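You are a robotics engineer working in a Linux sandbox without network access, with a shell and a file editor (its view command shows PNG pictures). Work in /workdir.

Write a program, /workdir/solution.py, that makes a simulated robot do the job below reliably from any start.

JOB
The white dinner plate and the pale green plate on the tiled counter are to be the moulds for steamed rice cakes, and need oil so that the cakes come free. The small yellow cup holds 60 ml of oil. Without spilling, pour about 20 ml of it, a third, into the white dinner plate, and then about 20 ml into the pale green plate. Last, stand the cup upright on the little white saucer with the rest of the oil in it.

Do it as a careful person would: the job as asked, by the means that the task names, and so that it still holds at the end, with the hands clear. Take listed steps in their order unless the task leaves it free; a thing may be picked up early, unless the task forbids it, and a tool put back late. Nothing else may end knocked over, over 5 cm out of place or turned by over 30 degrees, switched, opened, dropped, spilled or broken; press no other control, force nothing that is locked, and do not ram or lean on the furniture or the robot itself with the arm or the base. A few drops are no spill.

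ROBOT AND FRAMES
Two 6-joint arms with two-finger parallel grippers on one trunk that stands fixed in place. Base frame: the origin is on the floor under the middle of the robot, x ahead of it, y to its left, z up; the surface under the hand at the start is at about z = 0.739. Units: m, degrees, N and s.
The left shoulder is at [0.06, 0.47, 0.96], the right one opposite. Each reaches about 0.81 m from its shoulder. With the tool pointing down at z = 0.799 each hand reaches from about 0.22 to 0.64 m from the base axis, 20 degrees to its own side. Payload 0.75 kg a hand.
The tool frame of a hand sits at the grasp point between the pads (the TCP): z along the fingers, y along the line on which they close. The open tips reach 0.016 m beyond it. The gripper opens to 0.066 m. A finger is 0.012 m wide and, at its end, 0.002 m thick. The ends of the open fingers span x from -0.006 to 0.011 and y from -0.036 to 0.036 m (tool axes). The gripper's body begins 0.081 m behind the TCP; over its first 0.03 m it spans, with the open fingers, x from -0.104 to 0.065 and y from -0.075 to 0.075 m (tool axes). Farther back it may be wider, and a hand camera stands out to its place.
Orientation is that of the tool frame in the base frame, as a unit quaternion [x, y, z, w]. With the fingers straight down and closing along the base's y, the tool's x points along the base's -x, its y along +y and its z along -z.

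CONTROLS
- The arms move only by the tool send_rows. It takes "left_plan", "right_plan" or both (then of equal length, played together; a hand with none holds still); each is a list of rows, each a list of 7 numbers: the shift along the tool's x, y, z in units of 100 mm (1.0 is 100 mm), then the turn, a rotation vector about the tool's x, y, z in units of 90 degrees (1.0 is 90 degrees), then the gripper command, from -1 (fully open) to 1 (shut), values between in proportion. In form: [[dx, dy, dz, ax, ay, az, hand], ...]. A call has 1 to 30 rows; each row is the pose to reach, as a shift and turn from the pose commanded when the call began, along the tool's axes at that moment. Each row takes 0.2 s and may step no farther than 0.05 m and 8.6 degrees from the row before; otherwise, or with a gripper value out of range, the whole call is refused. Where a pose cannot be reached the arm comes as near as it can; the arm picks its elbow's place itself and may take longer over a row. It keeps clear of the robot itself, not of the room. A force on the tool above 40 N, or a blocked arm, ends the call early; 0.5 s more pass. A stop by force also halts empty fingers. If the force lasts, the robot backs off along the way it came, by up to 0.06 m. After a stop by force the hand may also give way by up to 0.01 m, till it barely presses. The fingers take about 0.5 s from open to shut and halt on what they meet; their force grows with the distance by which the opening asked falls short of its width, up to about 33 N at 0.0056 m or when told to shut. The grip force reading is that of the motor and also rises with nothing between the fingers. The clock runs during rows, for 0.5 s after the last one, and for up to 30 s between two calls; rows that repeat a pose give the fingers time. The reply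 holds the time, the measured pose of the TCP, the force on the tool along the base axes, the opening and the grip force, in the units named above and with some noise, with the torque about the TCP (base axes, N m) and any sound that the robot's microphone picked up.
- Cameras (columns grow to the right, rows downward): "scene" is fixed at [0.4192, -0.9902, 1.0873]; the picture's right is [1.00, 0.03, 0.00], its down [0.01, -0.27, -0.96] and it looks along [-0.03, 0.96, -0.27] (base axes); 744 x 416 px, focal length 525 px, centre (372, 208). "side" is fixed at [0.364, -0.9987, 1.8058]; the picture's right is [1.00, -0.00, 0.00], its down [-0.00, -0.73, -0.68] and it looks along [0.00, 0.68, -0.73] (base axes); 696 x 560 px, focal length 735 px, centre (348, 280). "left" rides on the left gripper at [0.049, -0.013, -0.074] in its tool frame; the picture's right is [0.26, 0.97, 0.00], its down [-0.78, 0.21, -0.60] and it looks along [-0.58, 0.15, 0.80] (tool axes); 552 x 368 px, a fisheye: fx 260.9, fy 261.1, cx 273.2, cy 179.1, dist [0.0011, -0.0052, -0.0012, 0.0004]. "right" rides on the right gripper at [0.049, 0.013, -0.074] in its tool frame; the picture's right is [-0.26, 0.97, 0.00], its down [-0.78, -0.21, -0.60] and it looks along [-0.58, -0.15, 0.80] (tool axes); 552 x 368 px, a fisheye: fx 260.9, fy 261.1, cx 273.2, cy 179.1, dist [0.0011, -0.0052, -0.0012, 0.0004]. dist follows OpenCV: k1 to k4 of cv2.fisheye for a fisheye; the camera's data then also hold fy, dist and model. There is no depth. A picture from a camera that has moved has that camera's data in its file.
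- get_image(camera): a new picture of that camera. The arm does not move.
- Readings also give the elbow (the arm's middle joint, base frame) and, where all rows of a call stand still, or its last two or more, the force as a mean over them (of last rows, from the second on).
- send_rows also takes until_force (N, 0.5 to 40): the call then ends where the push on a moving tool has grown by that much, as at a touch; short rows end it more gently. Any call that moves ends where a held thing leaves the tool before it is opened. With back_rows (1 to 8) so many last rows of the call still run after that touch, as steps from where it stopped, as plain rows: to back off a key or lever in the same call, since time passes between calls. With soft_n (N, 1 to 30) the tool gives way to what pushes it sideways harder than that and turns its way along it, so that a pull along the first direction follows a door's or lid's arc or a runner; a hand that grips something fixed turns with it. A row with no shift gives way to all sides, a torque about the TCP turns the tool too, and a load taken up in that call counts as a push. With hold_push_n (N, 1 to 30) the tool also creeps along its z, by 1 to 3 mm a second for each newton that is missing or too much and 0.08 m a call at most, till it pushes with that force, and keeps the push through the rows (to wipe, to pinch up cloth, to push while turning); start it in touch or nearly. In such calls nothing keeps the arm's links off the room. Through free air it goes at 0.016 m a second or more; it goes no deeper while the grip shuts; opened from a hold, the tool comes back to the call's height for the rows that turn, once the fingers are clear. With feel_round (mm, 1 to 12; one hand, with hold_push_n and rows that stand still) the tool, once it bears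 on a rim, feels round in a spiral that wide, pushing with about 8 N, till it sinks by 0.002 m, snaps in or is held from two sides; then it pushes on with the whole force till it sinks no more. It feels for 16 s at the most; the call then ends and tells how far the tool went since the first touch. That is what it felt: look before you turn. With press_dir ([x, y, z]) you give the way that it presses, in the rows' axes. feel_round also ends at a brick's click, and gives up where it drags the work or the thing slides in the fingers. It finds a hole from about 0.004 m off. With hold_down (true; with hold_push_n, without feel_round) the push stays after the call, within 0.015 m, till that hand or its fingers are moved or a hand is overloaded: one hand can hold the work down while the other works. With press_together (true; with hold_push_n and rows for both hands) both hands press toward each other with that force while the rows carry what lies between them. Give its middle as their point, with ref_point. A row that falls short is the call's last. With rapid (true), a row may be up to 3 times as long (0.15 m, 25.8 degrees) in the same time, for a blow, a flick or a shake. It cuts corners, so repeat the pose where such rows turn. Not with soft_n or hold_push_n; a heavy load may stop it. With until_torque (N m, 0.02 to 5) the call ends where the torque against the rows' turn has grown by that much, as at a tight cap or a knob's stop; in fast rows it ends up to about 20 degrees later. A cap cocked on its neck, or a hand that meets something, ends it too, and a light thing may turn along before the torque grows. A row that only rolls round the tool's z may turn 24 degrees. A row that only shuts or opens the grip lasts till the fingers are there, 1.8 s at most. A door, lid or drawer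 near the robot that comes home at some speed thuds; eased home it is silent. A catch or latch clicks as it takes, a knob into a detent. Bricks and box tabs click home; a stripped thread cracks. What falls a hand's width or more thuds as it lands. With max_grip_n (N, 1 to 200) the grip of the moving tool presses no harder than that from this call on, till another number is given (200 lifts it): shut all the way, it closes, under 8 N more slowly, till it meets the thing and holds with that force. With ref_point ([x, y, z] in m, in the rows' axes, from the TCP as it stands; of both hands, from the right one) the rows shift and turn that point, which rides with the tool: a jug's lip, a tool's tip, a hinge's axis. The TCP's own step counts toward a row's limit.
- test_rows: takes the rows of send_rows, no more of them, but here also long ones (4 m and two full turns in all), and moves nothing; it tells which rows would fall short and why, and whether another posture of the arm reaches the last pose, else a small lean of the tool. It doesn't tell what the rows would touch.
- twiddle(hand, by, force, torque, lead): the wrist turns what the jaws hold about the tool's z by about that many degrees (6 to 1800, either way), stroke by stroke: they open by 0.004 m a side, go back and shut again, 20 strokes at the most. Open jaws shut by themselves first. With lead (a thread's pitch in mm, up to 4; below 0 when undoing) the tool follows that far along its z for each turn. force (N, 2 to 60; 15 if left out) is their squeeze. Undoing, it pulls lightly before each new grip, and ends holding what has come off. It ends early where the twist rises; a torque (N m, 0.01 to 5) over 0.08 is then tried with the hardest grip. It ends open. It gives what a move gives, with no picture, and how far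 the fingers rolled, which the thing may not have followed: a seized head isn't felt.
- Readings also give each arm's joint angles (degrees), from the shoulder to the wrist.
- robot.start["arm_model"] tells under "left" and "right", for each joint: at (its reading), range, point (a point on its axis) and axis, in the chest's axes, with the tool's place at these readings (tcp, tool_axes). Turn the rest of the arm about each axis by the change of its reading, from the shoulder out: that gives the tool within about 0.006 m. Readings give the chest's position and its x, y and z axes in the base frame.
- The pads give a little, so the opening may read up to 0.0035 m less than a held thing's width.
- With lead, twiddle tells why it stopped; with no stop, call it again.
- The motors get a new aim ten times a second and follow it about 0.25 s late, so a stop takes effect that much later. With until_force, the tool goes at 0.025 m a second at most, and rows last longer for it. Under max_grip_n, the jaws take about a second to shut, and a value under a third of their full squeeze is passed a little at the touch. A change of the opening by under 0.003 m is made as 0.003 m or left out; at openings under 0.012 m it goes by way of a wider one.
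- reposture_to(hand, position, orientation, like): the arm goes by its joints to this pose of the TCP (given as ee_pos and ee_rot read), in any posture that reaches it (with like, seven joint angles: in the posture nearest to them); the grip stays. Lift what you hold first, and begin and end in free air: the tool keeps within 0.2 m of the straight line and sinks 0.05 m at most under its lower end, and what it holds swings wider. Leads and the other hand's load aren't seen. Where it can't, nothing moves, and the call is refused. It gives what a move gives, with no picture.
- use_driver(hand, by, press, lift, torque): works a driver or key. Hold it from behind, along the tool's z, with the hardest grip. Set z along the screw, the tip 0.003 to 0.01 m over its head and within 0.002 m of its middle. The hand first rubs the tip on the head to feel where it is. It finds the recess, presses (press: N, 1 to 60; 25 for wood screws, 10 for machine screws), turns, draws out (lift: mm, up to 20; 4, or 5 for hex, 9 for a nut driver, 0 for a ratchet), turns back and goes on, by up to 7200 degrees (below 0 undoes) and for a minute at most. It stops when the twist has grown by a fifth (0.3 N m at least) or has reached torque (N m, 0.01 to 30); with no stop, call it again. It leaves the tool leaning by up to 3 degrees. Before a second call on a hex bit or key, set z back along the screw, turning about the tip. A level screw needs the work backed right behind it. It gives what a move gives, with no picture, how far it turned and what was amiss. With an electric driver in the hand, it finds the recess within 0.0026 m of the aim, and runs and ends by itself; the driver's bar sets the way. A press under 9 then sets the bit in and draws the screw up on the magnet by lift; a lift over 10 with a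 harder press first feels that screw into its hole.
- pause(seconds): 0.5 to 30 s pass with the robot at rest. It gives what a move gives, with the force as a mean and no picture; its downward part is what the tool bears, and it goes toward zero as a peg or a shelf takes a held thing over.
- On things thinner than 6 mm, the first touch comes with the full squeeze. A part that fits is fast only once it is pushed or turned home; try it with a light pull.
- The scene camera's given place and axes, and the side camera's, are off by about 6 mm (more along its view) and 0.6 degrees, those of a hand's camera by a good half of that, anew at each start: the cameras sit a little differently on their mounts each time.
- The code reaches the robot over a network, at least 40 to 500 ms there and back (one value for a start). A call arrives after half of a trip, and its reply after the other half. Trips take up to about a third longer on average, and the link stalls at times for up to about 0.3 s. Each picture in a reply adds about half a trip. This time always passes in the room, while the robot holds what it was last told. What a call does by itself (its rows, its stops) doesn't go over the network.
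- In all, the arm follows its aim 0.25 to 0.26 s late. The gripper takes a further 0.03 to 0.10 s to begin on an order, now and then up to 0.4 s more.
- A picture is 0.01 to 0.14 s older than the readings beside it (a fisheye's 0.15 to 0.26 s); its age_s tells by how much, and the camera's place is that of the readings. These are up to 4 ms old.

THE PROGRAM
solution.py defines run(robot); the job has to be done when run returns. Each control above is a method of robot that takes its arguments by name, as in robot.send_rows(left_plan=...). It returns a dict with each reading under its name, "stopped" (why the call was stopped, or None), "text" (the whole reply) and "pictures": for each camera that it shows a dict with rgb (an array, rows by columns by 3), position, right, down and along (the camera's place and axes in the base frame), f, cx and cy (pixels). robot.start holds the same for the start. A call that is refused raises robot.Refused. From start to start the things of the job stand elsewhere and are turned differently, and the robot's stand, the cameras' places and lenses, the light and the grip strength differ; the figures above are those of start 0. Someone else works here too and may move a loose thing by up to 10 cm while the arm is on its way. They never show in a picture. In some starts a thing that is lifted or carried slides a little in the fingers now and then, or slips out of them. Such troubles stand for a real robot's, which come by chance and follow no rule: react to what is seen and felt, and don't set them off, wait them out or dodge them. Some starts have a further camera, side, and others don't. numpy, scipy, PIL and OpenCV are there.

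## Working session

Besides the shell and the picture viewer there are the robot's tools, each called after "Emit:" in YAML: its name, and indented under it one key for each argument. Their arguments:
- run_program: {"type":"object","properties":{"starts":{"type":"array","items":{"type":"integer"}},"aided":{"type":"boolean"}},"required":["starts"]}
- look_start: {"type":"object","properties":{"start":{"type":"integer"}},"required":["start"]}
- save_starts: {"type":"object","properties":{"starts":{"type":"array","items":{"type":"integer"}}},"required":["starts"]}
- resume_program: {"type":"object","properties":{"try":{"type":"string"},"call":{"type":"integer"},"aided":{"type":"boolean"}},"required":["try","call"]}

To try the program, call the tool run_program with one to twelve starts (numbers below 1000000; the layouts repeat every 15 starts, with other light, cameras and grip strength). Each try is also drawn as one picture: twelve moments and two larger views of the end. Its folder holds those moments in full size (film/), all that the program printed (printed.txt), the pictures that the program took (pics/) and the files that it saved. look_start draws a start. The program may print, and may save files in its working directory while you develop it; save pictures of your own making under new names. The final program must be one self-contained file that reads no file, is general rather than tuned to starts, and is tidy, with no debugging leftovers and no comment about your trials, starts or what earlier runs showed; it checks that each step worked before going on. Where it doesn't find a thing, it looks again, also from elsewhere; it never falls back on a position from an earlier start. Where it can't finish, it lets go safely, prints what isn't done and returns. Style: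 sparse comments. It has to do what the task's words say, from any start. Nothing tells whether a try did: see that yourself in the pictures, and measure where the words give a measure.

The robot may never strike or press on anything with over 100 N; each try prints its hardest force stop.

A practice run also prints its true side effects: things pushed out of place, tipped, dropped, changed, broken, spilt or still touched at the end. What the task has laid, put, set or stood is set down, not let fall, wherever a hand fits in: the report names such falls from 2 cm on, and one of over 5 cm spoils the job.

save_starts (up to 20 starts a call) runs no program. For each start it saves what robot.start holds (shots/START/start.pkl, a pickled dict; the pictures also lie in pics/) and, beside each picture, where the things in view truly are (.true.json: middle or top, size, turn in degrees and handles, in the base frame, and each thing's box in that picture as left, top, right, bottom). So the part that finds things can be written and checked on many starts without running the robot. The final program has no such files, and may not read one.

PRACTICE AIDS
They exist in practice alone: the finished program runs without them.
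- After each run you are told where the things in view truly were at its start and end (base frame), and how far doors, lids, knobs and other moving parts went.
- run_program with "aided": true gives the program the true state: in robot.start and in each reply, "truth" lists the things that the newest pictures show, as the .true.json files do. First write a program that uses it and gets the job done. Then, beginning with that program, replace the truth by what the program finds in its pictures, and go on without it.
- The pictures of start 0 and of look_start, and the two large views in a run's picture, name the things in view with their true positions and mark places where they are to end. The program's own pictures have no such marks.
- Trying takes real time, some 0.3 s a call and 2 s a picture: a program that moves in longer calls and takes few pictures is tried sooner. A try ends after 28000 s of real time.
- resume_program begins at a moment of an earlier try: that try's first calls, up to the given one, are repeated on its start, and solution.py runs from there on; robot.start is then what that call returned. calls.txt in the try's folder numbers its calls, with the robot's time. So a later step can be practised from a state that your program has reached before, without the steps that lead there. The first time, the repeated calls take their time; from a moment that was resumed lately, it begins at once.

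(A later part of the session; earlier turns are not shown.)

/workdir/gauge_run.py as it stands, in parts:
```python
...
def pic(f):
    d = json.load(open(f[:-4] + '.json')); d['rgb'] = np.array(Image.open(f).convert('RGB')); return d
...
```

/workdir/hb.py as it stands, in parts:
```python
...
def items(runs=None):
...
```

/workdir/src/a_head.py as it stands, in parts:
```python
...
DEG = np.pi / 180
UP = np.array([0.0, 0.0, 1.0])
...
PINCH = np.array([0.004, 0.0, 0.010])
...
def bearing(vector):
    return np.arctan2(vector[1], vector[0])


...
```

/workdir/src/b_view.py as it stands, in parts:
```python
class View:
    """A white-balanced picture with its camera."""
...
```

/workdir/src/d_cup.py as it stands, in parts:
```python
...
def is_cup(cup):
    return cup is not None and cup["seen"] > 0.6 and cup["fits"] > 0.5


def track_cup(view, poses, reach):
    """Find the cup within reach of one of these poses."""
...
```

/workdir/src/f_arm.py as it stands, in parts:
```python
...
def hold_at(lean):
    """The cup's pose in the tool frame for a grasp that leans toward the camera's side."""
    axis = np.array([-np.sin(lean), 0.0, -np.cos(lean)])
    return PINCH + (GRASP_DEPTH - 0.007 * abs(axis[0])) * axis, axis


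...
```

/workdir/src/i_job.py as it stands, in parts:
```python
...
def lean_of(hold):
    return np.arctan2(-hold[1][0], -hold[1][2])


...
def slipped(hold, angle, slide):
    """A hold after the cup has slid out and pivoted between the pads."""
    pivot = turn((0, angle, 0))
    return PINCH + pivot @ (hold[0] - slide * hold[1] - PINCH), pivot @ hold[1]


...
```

Emit:
run_program:
  starts: [111,112,113,114,115,116,117,118,119,120,121,122]

```text
start 111: the program ran to its end; ended at 345 s after 173 calls; force stops 0; side effects: none; picture: runs/029_start111/film.png
truly, at the start (base frame, m): small cup middle [0.534, 0.099, 0.767], turned 161.0 degrees; dinner plate middle [0.488, -0.203, 0.749], turned 131.0 degrees; cake plate middle [0.41, 0.287, 0.75], turned 84.0 degrees; dipping saucer middle [0.666, 0.119, 0.75], turned 168.0 degrees
truly, at the end (base frame, m): small cup middle [0.678, 0.123, 0.775], turned 34.0 degrees; dinner plate middle [0.488, -0.203, 0.749], turned 131.0 degrees; cake plate middle [0.41, 0.287, 0.75], turned 84.0 degrees; dipping saucer middle [0.67, 0.118, 0.75], turned 169.0 degrees; bag of garlic middle [0.739, 0.422, 1.16], turned -90.0 degrees; kitchen tap spout middle [0.736, -0.51, 0.976], turned to 0.0 degrees (shut -45.0, open 25.0); rice bowl middle [0.612, 0.575, 0.765], turned -60.0 degrees; plastic colander middle [0.716, 0.32, 0.774], turned -90.0 degrees; kitchen tap lever middle [0.729, -0.477, 0.788], turned to 0.0 degrees (shut 0.0, open 50.0); round serving tray middle [0.82, -0.427, 0.99], turned -90.0 degrees
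truly, parts that move: kitchen tap spout turns from -45 (shut) to 25 (open) degrees: 0 at the start, 0 to 0 on the way, 0 at the end; kitchen tap lever turns from 0 (shut) to 50 (open) degrees: 0 at the start, 0 to 0 on the way, 0 at the end

start 112: the program ran to its end; ended at 246 s after 132 calls; force stops 0; side effects: none; picture: runs/029_start112/film.png
truly, at the start (base frame, m): small cup middle [0.418, -0.025, 0.767], turned 64.0 degrees; dinner plate middle [0.436, -0.226, 0.749], turned 153.0 degrees; cake plate middle [0.435, 0.277, 0.75], turned -160.0 degrees; dipping saucer middle [0.538, 0.0, 0.75], turned -36.0 degrees; bag of garlic middle [0.689, 0.372, 1.16], turned -90.0 degrees
truly, at the end (base frame, m): small cup middle [0.54, 0.016, 0.776], turned 93.0 degrees; dinner plate middle [0.436, -0.226, 0.749], turned 153.0 degrees; cake plate middle [0.435, 0.277, 0.75], turned -160.0 degrees; dipping saucer middle [0.54, 0.007, 0.75], turned -36.0 degrees; bag of garlic middle [0.689, 0.372, 1.16], turned -90.0 degrees; rice bowl middle [0.562, 0.525, 0.765], turned -60.0 degrees; kitchen tap spout middle [0.686, -0.56, 0.976], turned to 0.0 degrees (shut -45.0, open 25.0); plastic colander middle [0.666, 0.27, 0.774], turned -90.0 degrees; seasoning tub middle [0.62, 0.495, 1.331], turned -90.0 degrees; round serving tray middle [0.77, -0.477, 0.99], turned -90.0 degrees; kitchen tap lever middle [0.679, -0.527, 0.788], turned to 0.0 degrees (shut 0.0, open 50.0); dish rag middle [0.692, -0.271, 0.763], its own corners [[0.717, -0.183, 0.742], [0.711, -0.319, 0.742], [0.732, -0.331, 0.844], [0.581, -0.2, 0.743]], 43% lying open; glass pot lid middle [0.695, 0.578, 0.843], turned -90.0 degrees; tub lid middle [0.62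, 0.495, 1.371], turned -90.0 degrees; hand towel middle [0.766, 0.185, 1.158], its own corners [[0.751, 0.25, 1.059], [0.764, 0.118, 1.107], [0.775, 0.128, 1.069], [0.785, 0.246, 1.107]], 17% lying open
truly, parts that move: kitchen tap spout turns from -45 (shut) to 25 (open) degrees: 0 at the start, 0 to 0 on the way, 0 at the end; kitchen tap lever turns from 0 (shut) to 50 (open) degrees: 0 at the start, 0 to 0 on the way, 0 at the end

start 113: the program ran to its end; ended at 271 s after 138 calls; force stops 0; side effects: none; picture: runs/029_start113/film.png
truly, at the start (base frame, m): small cup middle [0.409, -0.042, 0.767], turned 118.0 degrees; dinner plate middle [0.423, -0.271, 0.749], turned 59.0 degrees; cake plate middle [0.367, 0.127, 0.75], turned 82.0 degrees; dipping saucer middle [0.58, -0.016, 0.75], turned -153.0 degrees; dish rag middle [0.692, -0.272, 0.763], its own corners [[0.717, -0.183, 0.742], [0.711, -0.319, 0.742], [0.731, -0.332, 0.844], [0.581, -0.2, 0.743]], 43% lying open; kitchen tap spout middle [0.686, -0.56, 0.976], turned to 0.0 degrees (shut -45.0, open 25.0); round serving tray middle [0.77, -0.477, 0.99], turned -90.0 degrees; hand towel middle [0.762, -0.181, 1.187], its own corners [[0.739, -0.135, 1.139], [0.756, -0.246, 1.051], [0.766, -0.178, 1.367], [0.782, -0.136, 1.13]], 19% lying open; kitchen tap lever middle [0.679, -0.527, 0.788], turned to 0.0 degrees (shut 0.0, open 50.0); steel dipper middle [0.752, -0.088, 1.262], turned 0.0 degrees; plastic colander middle [0.666, 0.27, 0.774], turned -90.0 degrees
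truly, at the end (base frame, m): small cup middle [0.591, -0.018, 0.775], turned -23.0 degrees; dinner plate middle [0.423, -0.271, 0.749], turned 59.0 degrees; cake plate middle [0.367, 0.127, 0.75], turned 82.0 degrees; dipping saucer middle [0.58, -0.016, 0.75], turned -154.0 degrees; bag of garlic middle [0.689, 0.372, 1.16], turned -90.0 degrees; rice bowl middle [0.562, 0.525, 0.765], turned -60.0 degrees; kitchen tap spout middle [0.686, -0.56, 0.976], turned to 0.0 degrees (shut -45.0, open 25.0); plastic colander middle [0.666, 0.27, 0.774], turned -90.0 degrees; round serving tray middle [0.77, -0.477, 0.99], turned -90.0 degrees; kitchen tap lever middle [0.679, -0.527, 0.788], turned to 0.0 degrees (shut 0.0, open 50.0); dish rag middle [0.692, -0.272, 0.763], its own corners [[0.717, -0.183, 0.742], [0.711, -0.319, 0.742], [0.731, -0.332, 0.844], [0.581, -0.2, 0.743]], 43% lying open; glass pot lid middle [0.695, 0.578, 0.843], turned -90.0 degrees; hand towel middle [0.766, 0.185, 1.158], its own corners [[0.751, 0.249, 1.059], [0.764, 0.117, 1.107], [0.775, 0.128, 1.069], [0.785, 0.245, 1.107]], 17% lying open
truly, parts that move: kitchen tap spout turns from -45 (shut) to 25 (open) degrees: 0 at the start, 0 to 0 on the way, 0 at the end; kitchen tap lever turns from 0 (shut) to 50 (open) degrees: 0 at the start, 0 to 0 on the way, 0 at the end

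start 114: the program ran to its end; ended at 303 s after 171 calls; force stops 0; side effects: none; picture: runs/029_start114/film.png
truly, at the start (base frame, m): small cup middle [0.399, 0.073, 0.767], turned 34.0 degrees; dinner plate middle [0.44, -0.159, 0.749], turned 37.0 degrees; cake plate middle [0.368, 0.36, 0.75], turned -82.0 degrees; dipping saucer middle [0.588, 0.137, 0.75], turned 83.0 degrees; bag of garlic middle [0.689, 0.422, 1.16], turned -90.0 degrees; hand towel middle [0.766, 0.235, 1.158], its own corners [[0.751, 0.299, 1.059], [0.764, 0.167, 1.107], [0.775, 0.178, 1.069], [0.785, 0.295, 1.107]], 17% lying open; plastic colander middle [0.666, 0.32, 0.774], turned -90.0 degrees
truly, at the end (base frame, m): small cup middle [0.589, 0.127, 0.775], turned -95.0 degrees; dinner plate middle [0.44, -0.159, 0.749], turned 37.0 degrees; cake plate middle [0.368, 0.36, 0.75], turned -82.0 degrees; dipping saucer middle [0.589, 0.136, 0.75], turned 83.0 degrees; bag of garlic middle [0.689, 0.422, 1.16], turned -90.0 degrees; kitchen tap spout middle [0.686, -0.51, 0.976], turned to 0.0 degrees (shut -45.0, open 25.0); plastic colander middle [0.666, 0.32, 0.774], turned -90.0 degrees; rice bowl middle [0.562, 0.575, 0.765], turned -60.0 degrees; kitchen tap lever middle [0.679, -0.477, 0.788], turned to 0.0 degrees (shut 0.0, open 50.0); round serving tray middle [0.77, -0.427, 0.99], turned -90.0 degrees; hand towel middle [0.766, 0.235, 1.158], its own corners [[0.751, 0.299, 1.059], [0.764, 0.167, 1.107], [0.775, 0.178, 1.069], [0.785, 0.295, 1.107]], 17% lying open; dish rag middle [0.692, -0.222, 0.763], its own corners [[0.717, -0.133, 0.742], [0.711, -0.269, 0.742], [0.732, -0.282, 0.844], [0.581, -0.15, 0.743]], 43% lying open
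truly, parts that move: kitchen tap spout turns from -45 (shut) to 25 (open) degrees: 0 at the start, 0 to 0 on the way, 0 at the end; kitchen tap lever turns from 0 (shut) to 50 (open) degrees: 0 at the start, 0 to 0 on the way, 0 at the end; infrared hob dial turns from 0 (shut) to 180 (open) degrees: 0 at the start, 0 to 0 on the way, 0 at the end

start 115: the program ran to its end; ended at 224 s after 130 calls; force stops 0; side effects: none; picture: runs/029_start115/film.png
truly, at the start (base frame, m): small cup middle [0.418, 0.035, 0.767], turned -17.0 degrees; dinner plate middle [0.407, -0.204, 0.749], turned -26.0 degrees; cake plate middle [0.418, 0.261, 0.75], turned 167.0 degrees; dipping saucer middle [0.587, 0.091, 0.75], turned 84.0 degrees; bag of garlic middle [0.689, 0.422, 1.16], turned -90.0 degrees; plastic colander middle [0.666, 0.32, 0.774], turned -90.0 degrees; hand towel middle [0.766, 0.235, 1.158], its own corners [[0.751, 0.299, 1.059], [0.764, 0.167, 1.107], [0.775, 0.178, 1.069], [0.785, 0.295, 1.107]], 17% lying open
truly, at the end (base frame, m): small cup middle [0.592, 0.079, 0.777], turned -84.0 degrees; dinner plate middle [0.407, -0.204, 0.749], turned -26.0 degrees; cake plate middle [0.418, 0.261, 0.75], turned 167.0 degrees; dipping saucer middle [0.587, 0.09, 0.75], turned 85.0 degrees; bag of garlic middle [0.689, 0.422, 1.16], turned -90.0 degrees; kitchen tap spout middle [0.686, -0.51, 0.976], turned to 0.0 degrees (shut -45.0, open 25.0); plastic colander middle [0.666, 0.32, 0.774], turned -90.0 degrees; rice bowl middle [0.562, 0.575, 0.765], turned -60.0 degrees; kitchen tap lever middle [0.679, -0.477, 0.788], turned to 0.0 degrees (shut 0.0, open 50.0); round serving tray middle [0.77, -0.427,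 0.99], turned -90.0 degrees; hand towel middle [0.766, 0.235, 1.158], its own corners [[0.751, 0.299, 1.059], [0.764, 0.167, 1.107], [0.775, 0.178, 1.069], [0.785, 0.295, 1.107]], 17% lying open; dish rag middle [0.692, -0.222, 0.763], its own corners [[0.717, -0.133, 0.742], [0.711, -0.269, 0.742], [0.732, -0.282, 0.844], [0.581, -0.15, 0.743]], 43% lying open
truly, parts that move: kitchen tap spout turns from -45 (shut) to 25 (open) degrees: 0 at the start, 0 to 0 on the way, 0 at the end; kitchen tap lever turns from 0 (shut) to 50 (open) degrees: 0 at the start, 0 to 0 on the way, 0 at the end

start 116: the program ran to its end; ended at 380 s after 225 calls; force stops 1, the hardest at 40 N; side effects: spilled 8 ml or g; something was spilt; picture: runs/029_start116/film.png
truly, at the start (base frame, m): small cup middle [0.446, -0.021, 0.767], turned -98.0 degrees; dinner plate middle [0.421, -0.263, 0.749], turned 77.0 degrees; cake plate middle [0.393, 0.226, 0.75], turned 143.0 degrees; dipping saucer middle [0.612, -0.154, 0.75], turned 91.0 degrees; plastic colander middle [0.666, 0.22, 0.774], turned -90.0 degrees; bag of garlic middle [0.689, 0.322, 1.16], turned -90.0 degrees; steel dipper middle [0.752, -0.138, 1.262], turned 0.0 degrees
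truly, at the end (base frame, m): small cup middle [0.626, -0.152, 0.777], turned -20.0 degrees; dinner plate middle [0.421, -0.263, 0.749], turned 77.0 degrees; cake plate middle [0.393, 0.226, 0.75], turned 143.0 degrees; dipping saucer middle [0.617, -0.152, 0.75], turned 91.0 degrees; bag of garlic middle [0.689, 0.322, 1.16], turned -90.0 degrees; rice bowl middle [0.562, 0.475, 0.765], turned -60.0 degrees; kitchen tap spout middle [0.686, -0.61, 0.976], turned to 0.0 degrees (shut -45.0, open 25.0); dish rag middle [0.692, -0.321, 0.763], its own corners [[0.717, -0.233, 0.742], [0.711, -0.369, 0.742], [0.732, -0.381, 0.844], [0.581, -0.25, 0.743]], 43% lying open; plastic colander middle [0.666, 0.22, 0.774], turned -90.0 degrees; glass pot lid middle [0.695, 0.528, 0.843], turned -90.0 degrees; infrared hob dial middle [0.41, 0.699, 0.769], turned to 0.0 degrees (shut 0.0, open 180.0); round serving tray middle [0.77, -0.527, 0.99], turned -90.0 degrees; kitchen tap lever middle [0.679, -0.577, 0.788], turned to 0.0 degrees (shut 0.0, open 50.0); hand towel middle [0.762, -0.231, 1.187], its own corners [[0.739, -0.185, 1.139], [0.756, -0.296, 1.051], [0.766, -0.228, 1.367], [0.782, -0.186, 1.13]], 19% lying open; small steel pot middle [0.695, 0.528, 0.78], turned -55.0 degrees
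truly, parts that move: infrared hob dial turns from 0 (shut) to 180 (open) degrees: 0 at the start, 0 to 0 on the way, 0 at the end; kitchen tap spout turns from -45 (shut) to 25 (open) degrees: 0 at the start, 0 to 0 on the way, 0 at the end; kitchen tap lever turns from 0 (shut) to 50 (open) degrees: 0 at the start, 0 to 0 on the way, 0 at the end

start 117: the program ran to its end; ended at 239 s after 133 calls; force stops 0; side effects: none; picture: runs/029_start117/film.png
truly, at the start (base frame, m): small cup middle [0.4, 0.028, 0.767], turned -143.0 degrees; dinner plate middle [0.416, -0.242, 0.749], turned 159.0 degrees; cake plate middle [0.381, 0.209, 0.75], turned -4.0 degrees; dipping saucer middle [0.573, -0.042, 0.75], turned -2.0 degrees; plastic colander middle [0.666, 0.27, 0.774], turned -90.0 degrees; bag of garlic middle [0.689, 0.372, 1.16], turned -90.0 degrees
truly, at the end (base frame, m): small cup middle [0.587, -0.04, 0.775], turned -9.0 degrees; dinner plate middle [0.416, -0.242, 0.749], turned 159.0 degrees; cake plate middle [0.381, 0.209, 0.75], turned -4.0 degrees; dipping saucer middle [0.577, -0.041, 0.75], turned -3.0 degrees; bag of garlic middle [0.689, 0.372, 1.16], turned -90.0 degrees; rice bowl middle [0.562, 0.525, 0.765], turned -60.0 degrees; kitchen tap spout middle [0.686, -0.56, 0.976], turned to 0.0 degrees (shut -45.0, open 25.0); plastic colander middle [0.666, 0.27, 0.774], turned -90.0 degrees; kitchen tap lever middle [0.679, -0.527, 0.788], turned to 0.0 degrees (shut 0.0, open 50.0); dish rag middle [0.692, -0.271, 0.763], its own corners [[0.717, -0.183, 0.742], [0.711, -0.319, 0.742], [0.732, -0.331, 0.844], [0.581, -0.2, 0.743]], 43% lying open; round serving tray middle [0.77, -0.477,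 0.99], turned -90.0 degrees; glass pot lid middle [0.695, 0.578, 0.843], turned -90.0 degrees; hand towel middle [0.766, 0.185, 1.158], its own corners [[0.751, 0.25, 1.059], [0.764, 0.118, 1.107], [0.775, 0.128, 1.069], [0.785, 0.246, 1.107]], 17% lying open
truly, parts that move: kitchen tap spout turns from -45 (shut) to 25 (open) degrees: 0 at the start, 0 to 0 on the way, 0 at the end; kitchen tap lever turns from 0 (shut) to 50 (open) degrees: 0 at the start, 0 to 0 on the way, 0 at the end

start 118: the program ran to its end; ended at 259 s after 127 calls; force stops 0; side effects: none; picture: runs/029_start118/film.png
truly, at the start (base frame, m): small cup middle [0.428, -0.005, 0.767], turned -24.0 degrees; dinner plate middle [0.46, -0.185, 0.749], turned 93.0 degrees; cake plate middle [0.395, 0.187, 0.75], turned 86.0 degrees; dipping saucer middle [0.581, 0.078, 0.75], turned -17.0 degrees
truly, at the end (base frame, m): small cup middle [0.584, 0.065, 0.776], turned -90.0 degrees; dinner plate middle [0.46, -0.185, 0.749], turned 93.0 degrees; cake plate middle [0.395, 0.187, 0.75], turned 86.0 degrees; dipping saucer middle [0.582, 0.073, 0.75], turned -17.0 degrees; bag of garlic middle [0.689, 0.372, 1.16], turned -90.0 degrees; rice bowl middle [0.562, 0.525, 0.765], turned -60.0 degrees; kitchen tap spout middle [0.686, -0.56, 0.976], turned to 0.0 degrees (shut -45.0, open 25.0); plastic colander middle [0.666, 0.27, 0.774], turned -90.0 degrees; seasoning tub middle [0.62, 0.495, 1.331], turned -90.0 degrees; round serving tray middle [0.77, -0.477, 0.99], turned -90.0 degrees; kitchen tap lever middle [0.679, -0.527, 0.788], turned to 0.0 degrees (shut 0.0, open 50.0); dish rag middle [0.692, -0.271, 0.763], its own corners [[0.717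, -0.183, 0.742], [0.711, -0.319, 0.742], [0.732, -0.331, 0.844], [0.581, -0.2, 0.743]], 43% lying open
truly, parts that move: kitchen tap spout turns from -45 (shut) to 25 (open) degrees: 0 at the start, 0 to 0 on the way, 0 at the end; kitchen tap lever turns from 0 (shut) to 50 (open) degrees: 0 at the start, 0 to 0 on the way, 0 at the end

start 119: the program ran to its end; ended at 284 s after 157 calls; force stops 0; side effects: none; picture: runs/029_start119/film.png
truly, at the start (base frame, m): small cup middle [0.438, 0.083, 0.767], turned 70.0 degrees; dinner plate middle [0.445, -0.232, 0.749], turned 31.0 degrees; cake plate middle [0.422, 0.25, 0.75], turned 92.0 degrees; dipping saucer middle [0.54, 0.054, 0.75], turned 8.0 degrees; bag of garlic middle [0.689, 0.372, 1.16], turned -90.0 degrees; plastic colander middle [0.666, 0.27, 0.774], turned -90.0 degrees; hand towel middle [0.766, 0.185, 1.158], its own corners [[0.751, 0.25, 1.059], [0.764, 0.118, 1.107], [0.775, 0.128, 1.069], [0.785, 0.246, 1.107]], 17% lying open
truly, at the end (base frame, m): small cup middle [0.553, 0.053, 0.775], turned 11.0 degrees; dinner plate middle [0.445, -0.232, 0.749], turned 31.0 degrees; cake plate middle [0.422, 0.25, 0.75], turned 92.0 degrees; dipping saucer middle [0.543, 0.052, 0.75], turned 9.0 degrees; bag of garlic middle [0.689, 0.372, 1.16], turned -90.0 degrees; rice bowl middle [0.562, 0.525, 0.765], turned -60.0 degrees; kitchen tap spout middle [0.686, -0.56, 0.976], turned to 0.0 degrees (shut -45.0, open 25.0); plastic colander middle [0.666, 0.27, 0.774], turned -90.0 degrees; round serving tray middle [0.77, -0.477, 0.99], turned -90.0 degrees; kitchen tap lever middle [0.679, -0.527, 0.788], turned to 0.0 degrees (shut 0.0,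 open 50.0); dish rag middle [0.692, -0.271, 0.763], its own corners [[0.717, -0.183, 0.742], [0.711, -0.319, 0.742], [0.732, -0.331, 0.844], [0.581, -0.2, 0.743]], 43% lying open; glass pot lid middle [0.695, 0.578, 0.843], turned -90.0 degrees; hand towel middle [0.766, 0.185, 1.158], its own corners [[0.751, 0.25, 1.059], [0.764, 0.118, 1.107], [0.775, 0.128, 1.069], [0.785, 0.246, 1.107]], 17% lying open
truly, parts that move: kitchen tap spout turns from -45 (shut) to 25 (open) degrees: 0 at the start, 0 to 0 on the way, 0 at the end; kitchen tap lever turns from 0 (shut) to 50 (open) degrees: 0 at the start, 0 to 0 on the way, 0 at the end

start 120: the program ran to its end; ended at 312 s after 185 calls; force stops 0; side effects: none; picture: runs/029_start120/film.png
truly, at the start (base frame, m): small cup middle [0.337, -0.14, 0.767], turned 101.0 degrees; dinner plate middle [0.422, -0.357, 0.749], turned 127.0 degrees; cake plate middle [0.422, 0.204, 0.75], turned -81.0 degrees; dipping saucer middle [0.608, -0.127, 0.75], turned -36.0 degrees; hand towel middle [0.762, -0.281, 1.187], its own corners [[0.739, -0.235, 1.139], [0.756, -0.346, 1.051], [0.766, -0.278, 1.367], [0.781, -0.236, 1.13]], 19% lying open; steel dipper middle [0.752, -0.188, 1.262], turned 0.0 degrees; dish rag middle [0.692, -0.372, 0.763], its own corners [[0.717, -0.283, 0.742], [0.711, -0.419, 0.742], [0.731, -0.432, 0.844], [0.581, -0.3, 0.743]], 43% lying open; kitchen tap spout middle [0.686, -0.66, 0.976], turned to 0.0 degrees (shut -45.0, open 25.0); round serving tray middle [0.77, -0.577, 0.99], turned -90.0 degrees; bag of garlic middle [0.689, 0.272, 1.16], turned -90.0 degrees; plastic colander middle [0.666, 0.17, 0.774], turned -90.0 degrees; kitchen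 tap lever middle [0.679, -0.627, 0.788], turned to 0.0 degrees (shut 0.0, open 50.0); hand towel middle [0.766, 0.085, 1.158], its own corners [[0.751, 0.149, 1.059], [0.764, 0.017, 1.107], [0.775, 0.028, 1.069], [0.785, 0.145, 1.107]], 17% lying open
truly, at the end (base frame, m): small cup middle [0.619, -0.13, 0.776], turned -22.0 degrees; dinner plate middle [0.422, -0.357, 0.749], turned 127.0 degrees; cake plate middle [0.422, 0.204, 0.75], turned -81.0 degrees; dipping saucer middle [0.61, -0.127, 0.75], turned -34.0 degrees; rice bowl middle [0.562, 0.425, 0.765], turned -60.0 degrees; bag of garlic middle [0.689, 0.272, 1.16], turned -90.0 degrees; infrared hob dial middle [0.41, 0.649, 0.769], turned to 0.0 degrees (shut 0.0, open 180.0); seasoning tub middle [0.62, 0.395, 1.331], turned -90.0 degrees; glass pot lid middle [0.695, 0.478, 0.843], turned -90.0 degrees; dish rag middle [0.692, -0.372, 0.763], its own corners [[0.717, -0.283, 0.742], [0.711, -0.419, 0.742], [0.731, -0.432, 0.844], [0.581, -0.3, 0.743]], 43% lying open; small steel pot middle [0.695, 0.478, 0.78], turned -55.0 degrees; plastic colander middle [0.666, 0.17, 0.774], turned -90.0 degrees; hand towel middle [0.762, -0.281, 1.187], its own corners [[0.739, -0.235, 1.139], [0.756, -0.346, 1.051], [0.766, -0.278, 1.367], [0.781, -0.236, 1.13]], 19% lying open; kitchen tap spout middle [0.686, -0.66, 0.976], turned to 0.0 degrees (shut -45.0, open 25.0); steel dipper middle [0.752, -0.188, 1.262], turned 0.0 degrees
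truly, parts that move: kitchen tap spout turns from -45 (shut) to 25 (open) degrees: 0 at the start, 0 to 0 on the way, 0 at the end; kitchen tap lever turns from 0 (shut) to 50 (open) degrees: 0 at the start, 0 to 0 on the way, 0 at the end; infrared hob dial turns from 0 (shut) to 180 (open) degrees: 0 at the start, 0 to 0 on the way, 0 at the end

start 121: the program ran to its end; ended at 239 s after 127 calls; force stops 0; side effects: none; picture: runs/029_start121/film.png
truly, at the start (base frame, m): small cup middle [0.367, -0.011, 0.767], turned 139.0 degrees; dinner plate middle [0.442, -0.218, 0.749], turned 14.0 degrees; cake plate middle [0.423, 0.245, 0.75], turned -64.0 degrees; dipping saucer middle [0.507, 0.002, 0.75], turned -48.0 degrees; dish rag middle [0.692, -0.272, 0.763], its own corners [[0.717, -0.183, 0.742], [0.711, -0.319, 0.742], [0.731, -0.332, 0.844], [0.581, -0.2, 0.743]], 43% lying open; steel dipper middle [0.752, -0.088, 1.262], turned 0.0 degrees; bag of garlic middle [0.689, 0.372, 1.16], turned -90.0 degrees; hand towel middle [0.762, -0.181, 1.187], its own corners [[0.739, -0.135, 1.139], [0.756, -0.246, 1.051], [0.766, -0.178, 1.367], [0.782, -0.136, 1.13]], 19% lying open
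truly, at the end (base frame, m): small cup middle [0.508, -0.01, 0.775], turned -92.0 degrees; dinner plate middle [0.442, -0.218, 0.749], turned 14.0 degrees; cake plate middle [0.423, 0.245, 0.75], turned -64.0 degrees; dipping saucer middle [0.509, -0.001, 0.75], turned -47.0 degrees; bag of garlic middle [0.689, 0.372, 1.16], turned -90.0 degrees; rice bowl middle [0.562, 0.525, 0.765], turned -60.0 degrees; kitchen tap spout middle [0.686, -0.56, 0.976], turned to 0.0 degrees (shut -45.0, open 25.0); plastic colander middle [0.666, 0.27, 0.774], turned -90.0 degrees; round serving tray middle [0.77, -0.477, 0.99], turned -90.0 degrees; kitchen tap lever middle [0.679, -0.527, 0.788], turned to 0.0 degrees (shut 0.0, open 50.0); dish rag middle [0.692, -0.272, 0.763], its own corners [[0.717, -0.183, 0.742], [0.711, -0.319, 0.742], [0.731, -0.332, 0.844], [0.581, -0.2, 0.743]], 43% lying open; glass pot lid middle [0.695, 0.578, 0.843], turned -90.0 degrees; hand towel middle [0.766, 0.185, 1.158], its own corners [[0.751, 0.249, 1.059], [0.764, 0.117, 1.107], [0.775, 0.128, 1.069], [0.785, 0.245, 1.107]], 17% lying open
truly, parts that move: kitchen tap spout turns from -45 (shut) to 25 (open) degrees: 0 at the start, 0 to 0 on the way, 0 at the end; kitchen tap lever turns from 0 (shut) to 50 (open) degrees: 0 at the start, 0 to 0 on the way, 0 at the end

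start 122: the program ran to its end; ended at 331 s after 159 calls; force stops 0; side effects: none; picture: runs/029_start122/film.png
truly, at the start (base frame, m): small cup middle [0.353, 0.077, 0.767], turned 161.0 degrees; dinner plate middle [0.409, -0.139, 0.749], turned -173.0 degrees; cake plate middle [0.393, 0.28, 0.75], turned -117.0 degrees; dipping saucer middle [0.613, 0.052, 0.75], turned 10.0 degrees; bag of garlic middle [0.689, 0.422, 1.16], turned -90.0 degrees; steel dipper middle [0.752, -0.038, 1.262], turned 0.0 degrees; hand towel middle [0.766, 0.235, 1.158], its own corners [[0.751, 0.3, 1.059], [0.764, 0.168, 1.107], [0.775, 0.178, 1.069], [0.785, 0.296, 1.107]], 17% lying open; plastic colander middle [0.666, 0.32, 0.774], turned -90.0 degrees
truly, at the end (base frame, m): small cup middle [0.616, 0.039, 0.776], turned -100.0 degrees; dinner plate middle [0.409, -0.139, 0.749], turned -173.0 degrees; cake plate middle [0.393, 0.28, 0.75], turned -117.0 degrees; dipping saucer middle [0.615, 0.049, 0.75], turned 8.0 degrees; bag of garlic middle [0.689, 0.422, 1.16], turned -90.0 degrees; kitchen tap spout middle [0.686, -0.51, 0.976], turned to 0.0 degrees (shut -45.0, open 25.0); plastic colander middle [0.666, 0.32, 0.774], turned -90.0 degrees; rice bowl middle [0.562, 0.575, 0.765], turned -60.0 degrees; kitchen tap lever middle [0.679, -0.477, 0.788], turned to 0.0 degrees (shut 0.0, open 50.0); round serving tray middle [0.77, -0.427, 0.99], turned -90.0 degrees; hand towel middle [0.766, 0.235, 1.158], its own corners [[0.751, 0.3, 1.059], [0.764, 0.168, 1.107], [0.775, 0.178, 1.069], [0.785, 0.296, 1.107]], 17% lying open; dish rag middle [0.692, -0.221, 0.763], its own corners [[0.717, -0.133, 0.742], [0.711, -0.269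, 0.742], [0.732, -0.281, 0.844], [0.581, -0.15, 0.743]], 43% lying open
truly, parts that move: kitchen tap spout turns from -45 (shut) to 25 (open) degrees: 0 at the start, 0 to 0 on the way, 0 at the end; kitchen tap lever turns from 0 (shut) to 50 (open) degrees: 0 at the start, 0 to 0 on the way, 0 at the end
```

```bash
cd /workdir && cp solution.py final_029.py; python3 gauge_run.py 029 | cut -c1-220; cat runs/029_start*/printed.txt | head; cat runs/029_start116/calls.txt | awk '{printf "%s:%s:%s%s ", $1,$2,substr($4,1,1),($5?" ["$5" "$6" "$7" "$8"]":"")}' | fold -w 220; echo; ls runs/029_start116 runs/029_start116/pics | grep -v json | tr '\n' ' '; cat mm.py
```

```text
start111 l59 l59 l58 r59 r59 r59 r59 r56 r38 r38 r39 l40 l39 l40 l39 l40 l24 l24 l25 l20 l20 l21
start112 r59 r58 r59 r59 r59 r39 r39 r39 l40 l39 l39 l39 l40 l20 l20 l20
start113 r59 r58 r59 r59 r58 r38 r38 r39 l38 l39 l39 l39 l40 l20 l20 l20 l19 l19 l19
start114 r59 r58 r60 r59 r58 r40 r40 r40 l40 l41 l41 l41 l38 l40 l40 l40 l40 l40 l41 l21 l21 l22 - - -
start115 r59 r59 r59 r59 r58 r39 r39 r39 l39 l39 l39 l39 l39 l20 l20 l21
start116 r59 r52 l52 l51 l51 l50 r51 r52 r51 r51 r51 r48 r33 r34 r35 l35 l35 l35 l35 l36 l16 l16 l16 - - -
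start117 r59 r59 r59 r59 r59 r39 r39 r39 l39 l40 l39 l40 l39 l21 l21 l22
start118 r59 r59 r59 r59 r59 r39 r39 r39 l39 l39 l39 l39 l38 l20 l20 l20
start119 l59 l60 l59 r58 r59 r59 r59 r60 r59 r39 r39 r39 l39 l39 l39 l39 l40 l19 l19 l21 l20 - -
start120 r59 r59 r59 r59 - r53 r53 r53 r53 r53 r33 r33 r34 l33 l33 l33 l33 l34 l15 l15 l15 l13 l13 l14
start121 r59 r58 r59 r59 r59 r38 r38 r38 l38 l38 l38 l38 l38 l18 l18 l20
start122 l59 l58 l59 r59 r59 r59 r59 r56 r38 r38 r39 l39 l39 l39 l39 l38 l19 l18 l20
1:5.3:s 2:8.7:s 3:8.8:g 4:9.6:g 5:13.5:s 6:13.7:g 7:15.5:s 8:15.6:g 9:17.3:s 10:17.4:g 11:19.6:s 12:21.2:p 13:21.3:g 14:23.4:s 15:25.6:s 16:26.8:s 17:29.5:s 18:30.7:s 19:32.1:s 20:34.2:s 21:35.6:s 22:37.3:s 23:37.4:g 24:
39.1:s 25:39.2:g 26:40.8:s 27:40.9:g 28:43.1:s 29:44.7:p 30:44.9:g 31:46.9:s 32:48.7:s 33:50.5:s 34:53.5:s 35:54.7:s 36:57.0:s 37:58.4:s 38:58.5:g 39:60.2:s 40:61.8:s 41:63.8:s 42:66.3:s 43:69.0:s 44:71.9:s 45:72.9:s 46:
74.1:s 47:74.2:g 48:76.6:s 49:77.8:s 50:79.2:s 51:81.2:s 52:82.4:s 53:85.8:s 54:88.8:s 55:88.9:g 56:90.5:s 57:90.6:g 58:92.6:s 59:94.2:p 60:94.3:g 61:96.4:s 62:99.1:s 63:100.3:s 64:102.1:s 65:103.7:s 66:103.8:g 67:104.2:
g 68:106.9:s 69:108.2:s 70:109.3:s 71:109.4:g 72:109.8:g 73:112.3:s 74:114.1:s 75:115.9:s 76:117.5:s 77:117.6:g 78:120.3:s 79:122.5:s 80:124.7:s 81:126.9:s 82:129.1:s 83:131.3:s 84:133.7:s 85:134.8:s 86:136.0:s 87:137.8:
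s 88:139.8:s 89:143.3:s 90:146.4:s 91:146.5:g 92:148.2:s 93:148.3:g 94:150.3:s 95:151.9:p 96:152.0:g 97:154.1:s 98:155.9:s 99:157.3:s 100:158.9:p 101:159.0:g 102:161.0:s 103:163.4:s 104:164.7:s 105:166.5:s 106:166.6:g 10
7:166.9:g 108:167.3:g 109:169.5:s 110:171.3:s 111:173.2:s 112:175.0:s 113:176.8:s 114:178.6:s 115:178.7:g 116:180.4:s 117:181.6:s 118:186.7:s 119:190.3:p 120:193.4:s 121:202.0:p 122:202.1:g 123:202.6:g 124:203.2:g 125:20
6.0:s 126:207.8:s 127:209.6:s 128:211.4:s 129:213.2:s 130:215.0:s 131:216.9:s 132:218.8:s 133:218.9:g 134:221.5:s 135:223.3:s 136:225.1:s 137:226.9:s 138:228.7:s 139:230.7:s 140:231.7:s 141:232.9:s 142:234.3:s 143:236.4:
s 144:240.5:s 145:244.1:s 146:244.2:g 147:245.8:s 148:245.9:g 149:248.2:s 150:249.8:p 151:249.9:g 152:252.0:s 153:254.2:s 154:255.4:s 155:257.2:s 156:257.3:g 157:257.7:g 158:258.2:g 159:260.5:s 160:262.3:s 161:264.1:s 16
2:265.7:s 163:267.5:s 164:269.3:s 165:269.5:g 166:270.9:s 167:276.3:s 168:279.9:p 169:283.6:s 170:292.2:p 171:292.4:g 172:292.9:g 173:293.4:g 174:296.5:s 175:298.3:s 176:300.1:s 177:301.9:s 178:303.7:s 179:305.6:s 180:30
5.6:g 181:308.1:s 182:309.5:s 183:311.4:s 184:312.8:s 185:314.6:s 186:315.6:s 187:316.8:s 188:318.6:s 189:320.6:s 190:324.3:s 191:327.7:s 192:327.8:g 193:329.5:s 194:329.6:g 195:331.8:s 196:333.4:p 197:333.5:g 198:335.5:
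s 199:337.3:s 200:339.7:s 201:340.9:s 202:342.9:s 203:343.0:g 204:345.0:s 205:346.8:s 206:348.6:s 207:350.4:s 208:352.2:s 209:354.1:s 210:355.9:s 211:357.6:s 212:357.8:g 213:359.7:s 214:361.1:s 215:363.1:s 216:365.5:s 21
7:367.5:s 218:369.7:s 219:370.7:s 220:371.9:s 221:373.4:s 222:375.6:s 223:375.6:g 224:377.3:s 225:380.1:s 
runs/029_start116: calls.txt film film.png pics printed.txt solution.py  runs/029_start116/pics: 000_left.png 000_right.png 000_scene.png 000_side.png 004_right.png 005_left.png 008_right.png 010_right.png 012_right.png 016_right.png 029_right.png 031_right.png 033_right.png 037_right.png 047_right.png 059_right.png 069_left.png 071_left.png 075_left.png 082_left.png 083_right.png 088_left.png 089_right.png 095_left.png 113_right.png 115_right.png 119_right.png 124_right.png 130_right.png 131_right.png 132_right.png 141_right.png 150_right.png 151_right.png 152_left.png 162_right.png 177_left.png 179_left.png 182_left.png 188_left.png 189_left.png 190_left.png 198_left.png 205_left.png 206_left.png 207_right.png 215_left.png 228_right.png 230_right.png 233_right.png 240_right.png 250_right.png 262_right.png import sys, glob, os
from PIL import Image, ImageDraw
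# mm.py cols scale RUN:n,n,n RUN:n,n
cols, sc = int(sys.argv[1]), float(sys.argv[2]); ims = []
for a in sys.argv[3:]:
    r, ns = a.split(':')
    for n in ns.split(','):
        f = [x for x in sorted(glob.glob(f'/workdir/runs/{r}/pics/*.png')) if '/000_' not in x][int(n):][:1]
        if not f: continue
        im = Image.open(f[0]).convert('RGB').resize((int(552 * sc), int(368 * sc)), Image.LANCZOS)
        ImageDraw.Draw(im).text((3, 3), f'{r[4:]} {os.path.basename(f[0])[:-4]}', fill=(255, 0, 255)); ims.append(im)
w, h = ims[0].size; M = Image.new('RGB', (w * cols, h * -(-len(ims) // cols)))
for i, im in enumerate(ims): M.paste(im, (i % cols * w, i // cols * h))
M.save('/workdir/v/m.png')
```

View /workdir/runs/029_start116/film.png

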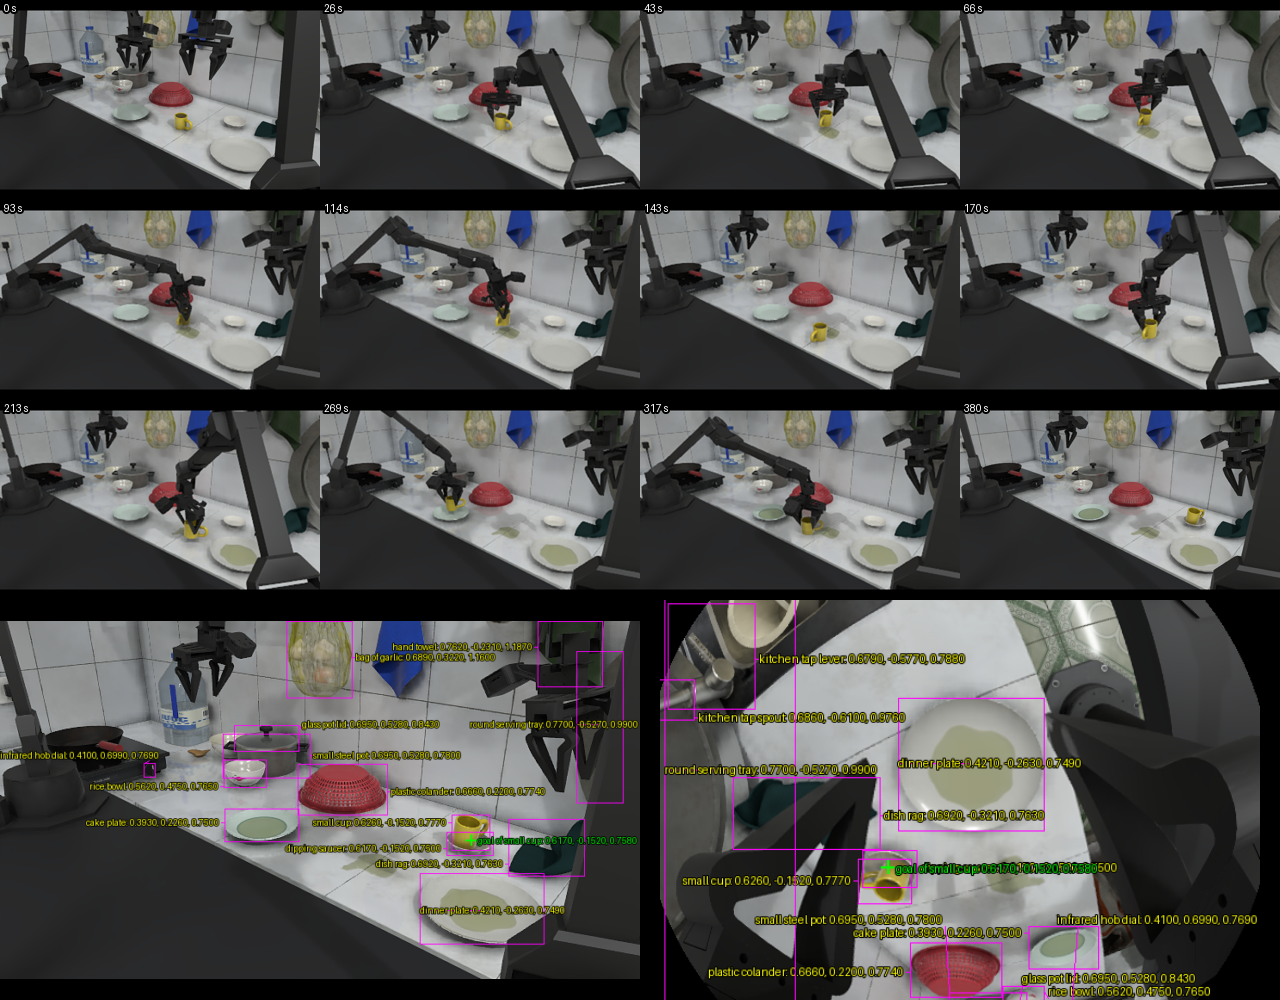

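```bash
cd /workdir && python3 mm.py 4 0.62 029_start116:4,5,6,7,8,9,10,11 029_start120:5,6,8,9,10,11,13,14,15,16,17,18; sed -n 14,46p runs/029_start116/calls.txt | tr '\n' ';'; echo; head -70 runs/029_start120/calls.txt | awk '{printf "%s:%s:%s ", $1,$2,substr($4,1,1)}'
```

```text
14 23.4 s send_rows;15 25.6 s send_rows;16 26.8 s send_rows;17 29.5 s send_rows;18 30.7 s send_rows;19 32.1 s send_rows;20 34.2 s send_rows;21 35.6 s send_rows;22 37.3 s send_rows;23 37.4 s get_image;24 39.1 s send_rows;25 39.2 s get_image;26 40.8 s send_rows;27 40.9 s get_image;28 43.1 s send_rows;29 44.7 s pause;30 44.9 s get_image;31 46.9 s send_rows;32 48.7 s send_rows;33 50.5 s send_rows;34 53.5 s send_rows;35 54.7 s send_rows;36 57.0 s send_rows;37 58.4 s send_rows;38 58.5 s get_image;39 60.2 s send_rows;40 61.8 s send_rows;41 63.8 s send_rows;42 66.3 s send_rows;43 69.0 s send_rows;44 71.9 s send_rows;45 72.9 s send_rows;46 74.1 s send_rows;
1:5.3:s 2:8.6:s 3:8.7:g 4:9.5:g 5:12.8:s 6:12.8:g 7:16.4:s 8:16.5:g 9:18.0:s 10:18.1:g 11:20.2:s 12:21.8:p 13:21.8:g 14:23.8:s 15:25.6:s 16:27.9:s 17:29.0:s 18:30.8:s 19:30.8:g 20:31.1:g 21:31.6:g 22:33.9:s 23:35.9:s 24:37.8:s 25:39.8:s 26:40.0:g 27:42.8:s 28:43.9:s 29:44.0:g 30:44.2:g 31:46.9:s 32:48.5:s 33:50.5:s 34:50.6:g 35:52.2:s 36:53.8:s 37:55.7:s 38:57.9:s 39:60.4:s 40:63.2:s 41:64.2:s 42:65.3:s 43:65.3:g 44:68.6:s 45:70.3:s 46:71.4:s 47:72.6:s 48:74.7:s 49:76.1:s 50:78.1:s 51:78.2:g 52:79.6:s 53:79.7:g 54:81.2:s 55:81.2:g 56:83.4:s 57:84.9:p 58:85.0:g 59:86.9:s 60:89.3:s 61:90.4:s 62:92.2:s 63:92.2:g 64:92.5:g 65:92.9:g 66:95.0:s 67:96.6:s 68:98.1:s 69:99.9:s 70:101.6:s 
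```

View /workdir/v/m.png

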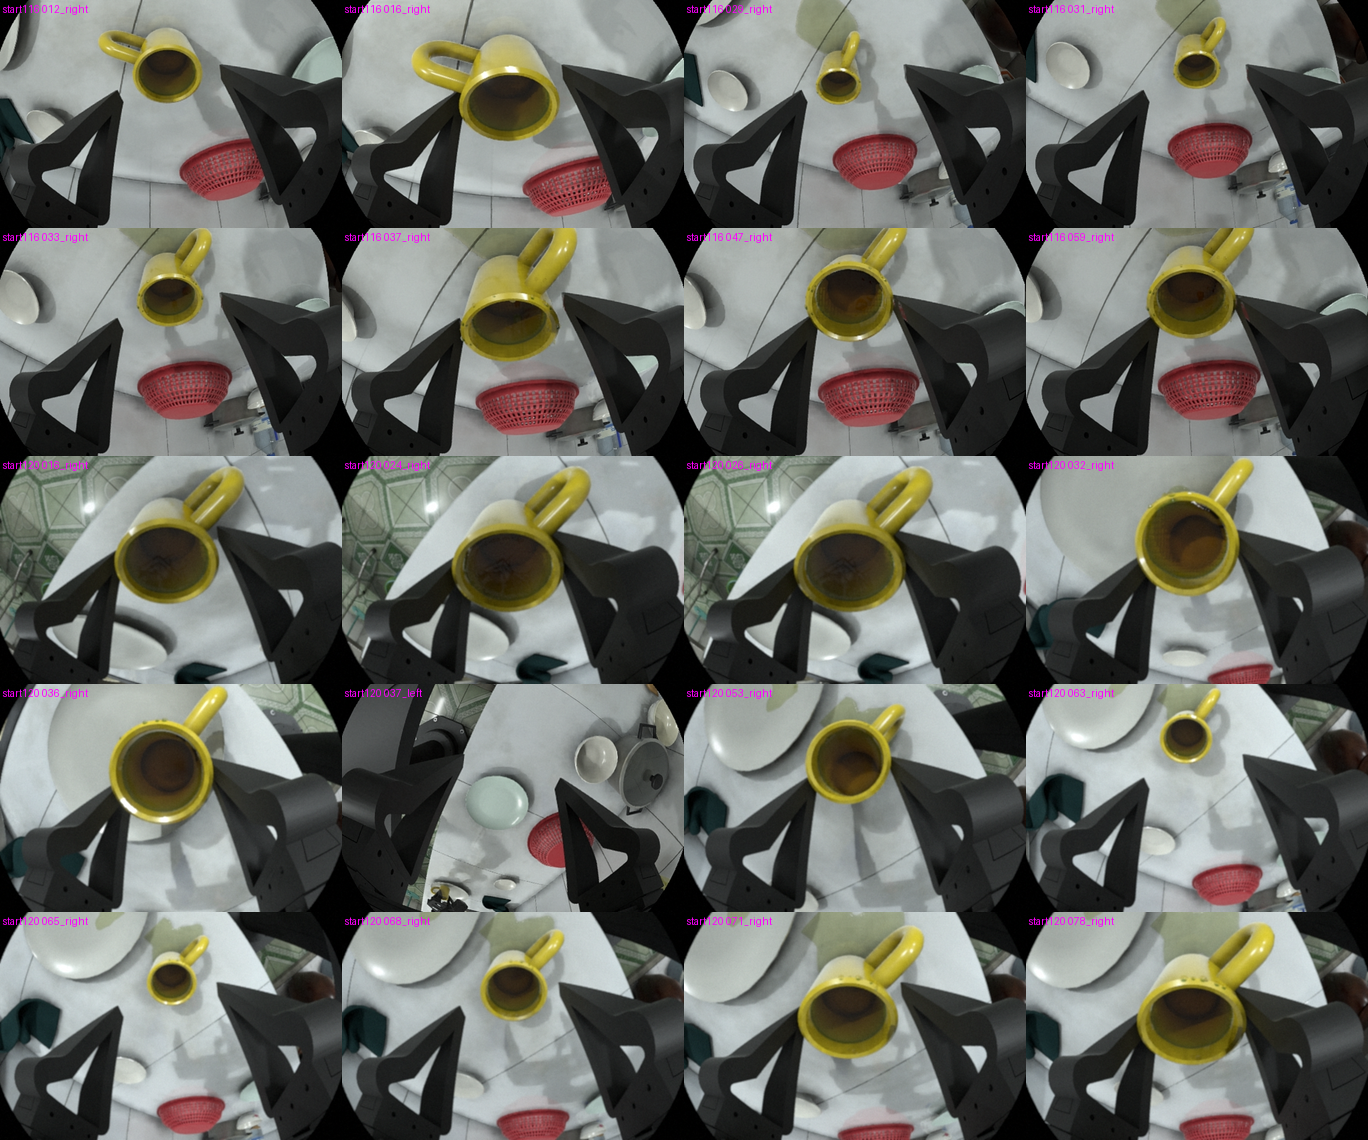

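```bash
cd /workdir && cat > solution.py <<'E'
def run(robot):
    s = robot.start
    r = robot.get_image(camera="right")
    print({k: v for k, v in s.items() if k.startswith("right_") and "joint" not in k and "elbow" not in k or k in ("t", "stopped")})
    print(s.get("text", "")[:300].replace("\n", " | "))
    print([(t["centre"], t["yaw"], t.get("tilt")) for t in r.get("truth", []) if t["name"] == "small cup"])
E
cat > t77.py <<'E'
"""hold and level in the saved pictures of a try: t77.py RUN_startN pic,pic"""
from gauge_run import *
d='runs/'+sys.argv[1]; np.set_printoptions(precision=1,suppress=True)
gain = {s: View(pic(f'{d}/pics/000_{s}.png')).gain for s in ('left', 'right')}
for n in sys.argv[2].split(','):
    f=glob.glob(f'{d}/pics/{int(n):03d}_*.png')[0]; side=f[:-4].split('_')[-1]
    v = View(pic(f), gain[side]); s = 1 if side == 'left' else -1
    u, _, vt = np.linalg.svd(np.array([[.26 * s, .97, 0], [-.78, .21 * s, -.6], [-.58, .15 * s, .8]]).T)
    axes = v.axes @ (u @ vt).T; position = v.position - axes @ [.049, -.013 * s, -.074]
    h = hold_at(np.arctan2(-(UP @ axes)[0], -(UP @ axes)[2]))
    cup = track_cup(v, [(position + axes @ m, axes @ a) for m, a in (slipped(h, k * DEG, z) for k in range(-24,25,8) for z in (0,.012,.024))], .012)
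    m,a=(cup['middle']-position)@axes,cup['axis']@axes
    print(n,side,'tcp',position*1e3,'facing',round(bearing(axes[:,0])/DEG),'tool lean',round(lean_of(h)/DEG),'hold',m*1e3,'lean',round(lean_of((m,a))/DEG),'depth',round((m-PINCH)@a*1e3),'world tilt',cup['axis'][:2]/DEG,'rim',cup['middle']*1e3,is_cup(cup))
E
python3 t77.py 029_start116 16,37,47,59; python3 t77.py 029_start120 18,24,32,36,53,78
```

```text
16 right tcp [446.2   4.2 788.9] facing -143 tool lean 10 hold [ 1.7 -0.4 -9.9] lean 8 depth 20 world tilt [-2.4 -0. ] rim [443.6   2.1 798.4] True
37 right tcp [481.7   4.7 792.6] facing -120 tool lean 15 hold [ 2.4  0.2 -6.8] lean 14 depth 17 world tilt [-2.8  0.3] rim [479.2   1.5 798.5] True
47 right tcp [483.    6.7 812.7] facing -120 tool lean 15 hold [11.8  0.7  8.8] lean -1 depth 1 world tilt [ -9.6 -11.7] rim [478.1  -1.1 801.2] True
59 right tcp [488.4  14.  814.9] facing -120 tool lean 17 hold [11.1  0.7  8.1] lean 9 depth 1 world tilt [-5.9 -5.7] rim [484.1   7.  803.9] TrueTraceback (most recent call last):
  File "/workdir/t77.py", line 6, in <module>
    f=glob.glob(f'{d}/pics/{int(n):03d}_*.png')[0]; side=f[:-4].split('_')[-1]
      ~~~~~~~~~~~~~~~~~~~~~~~~~~~~~~~~~~~~~~~~~^^^
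IndexError: list index out of range
```

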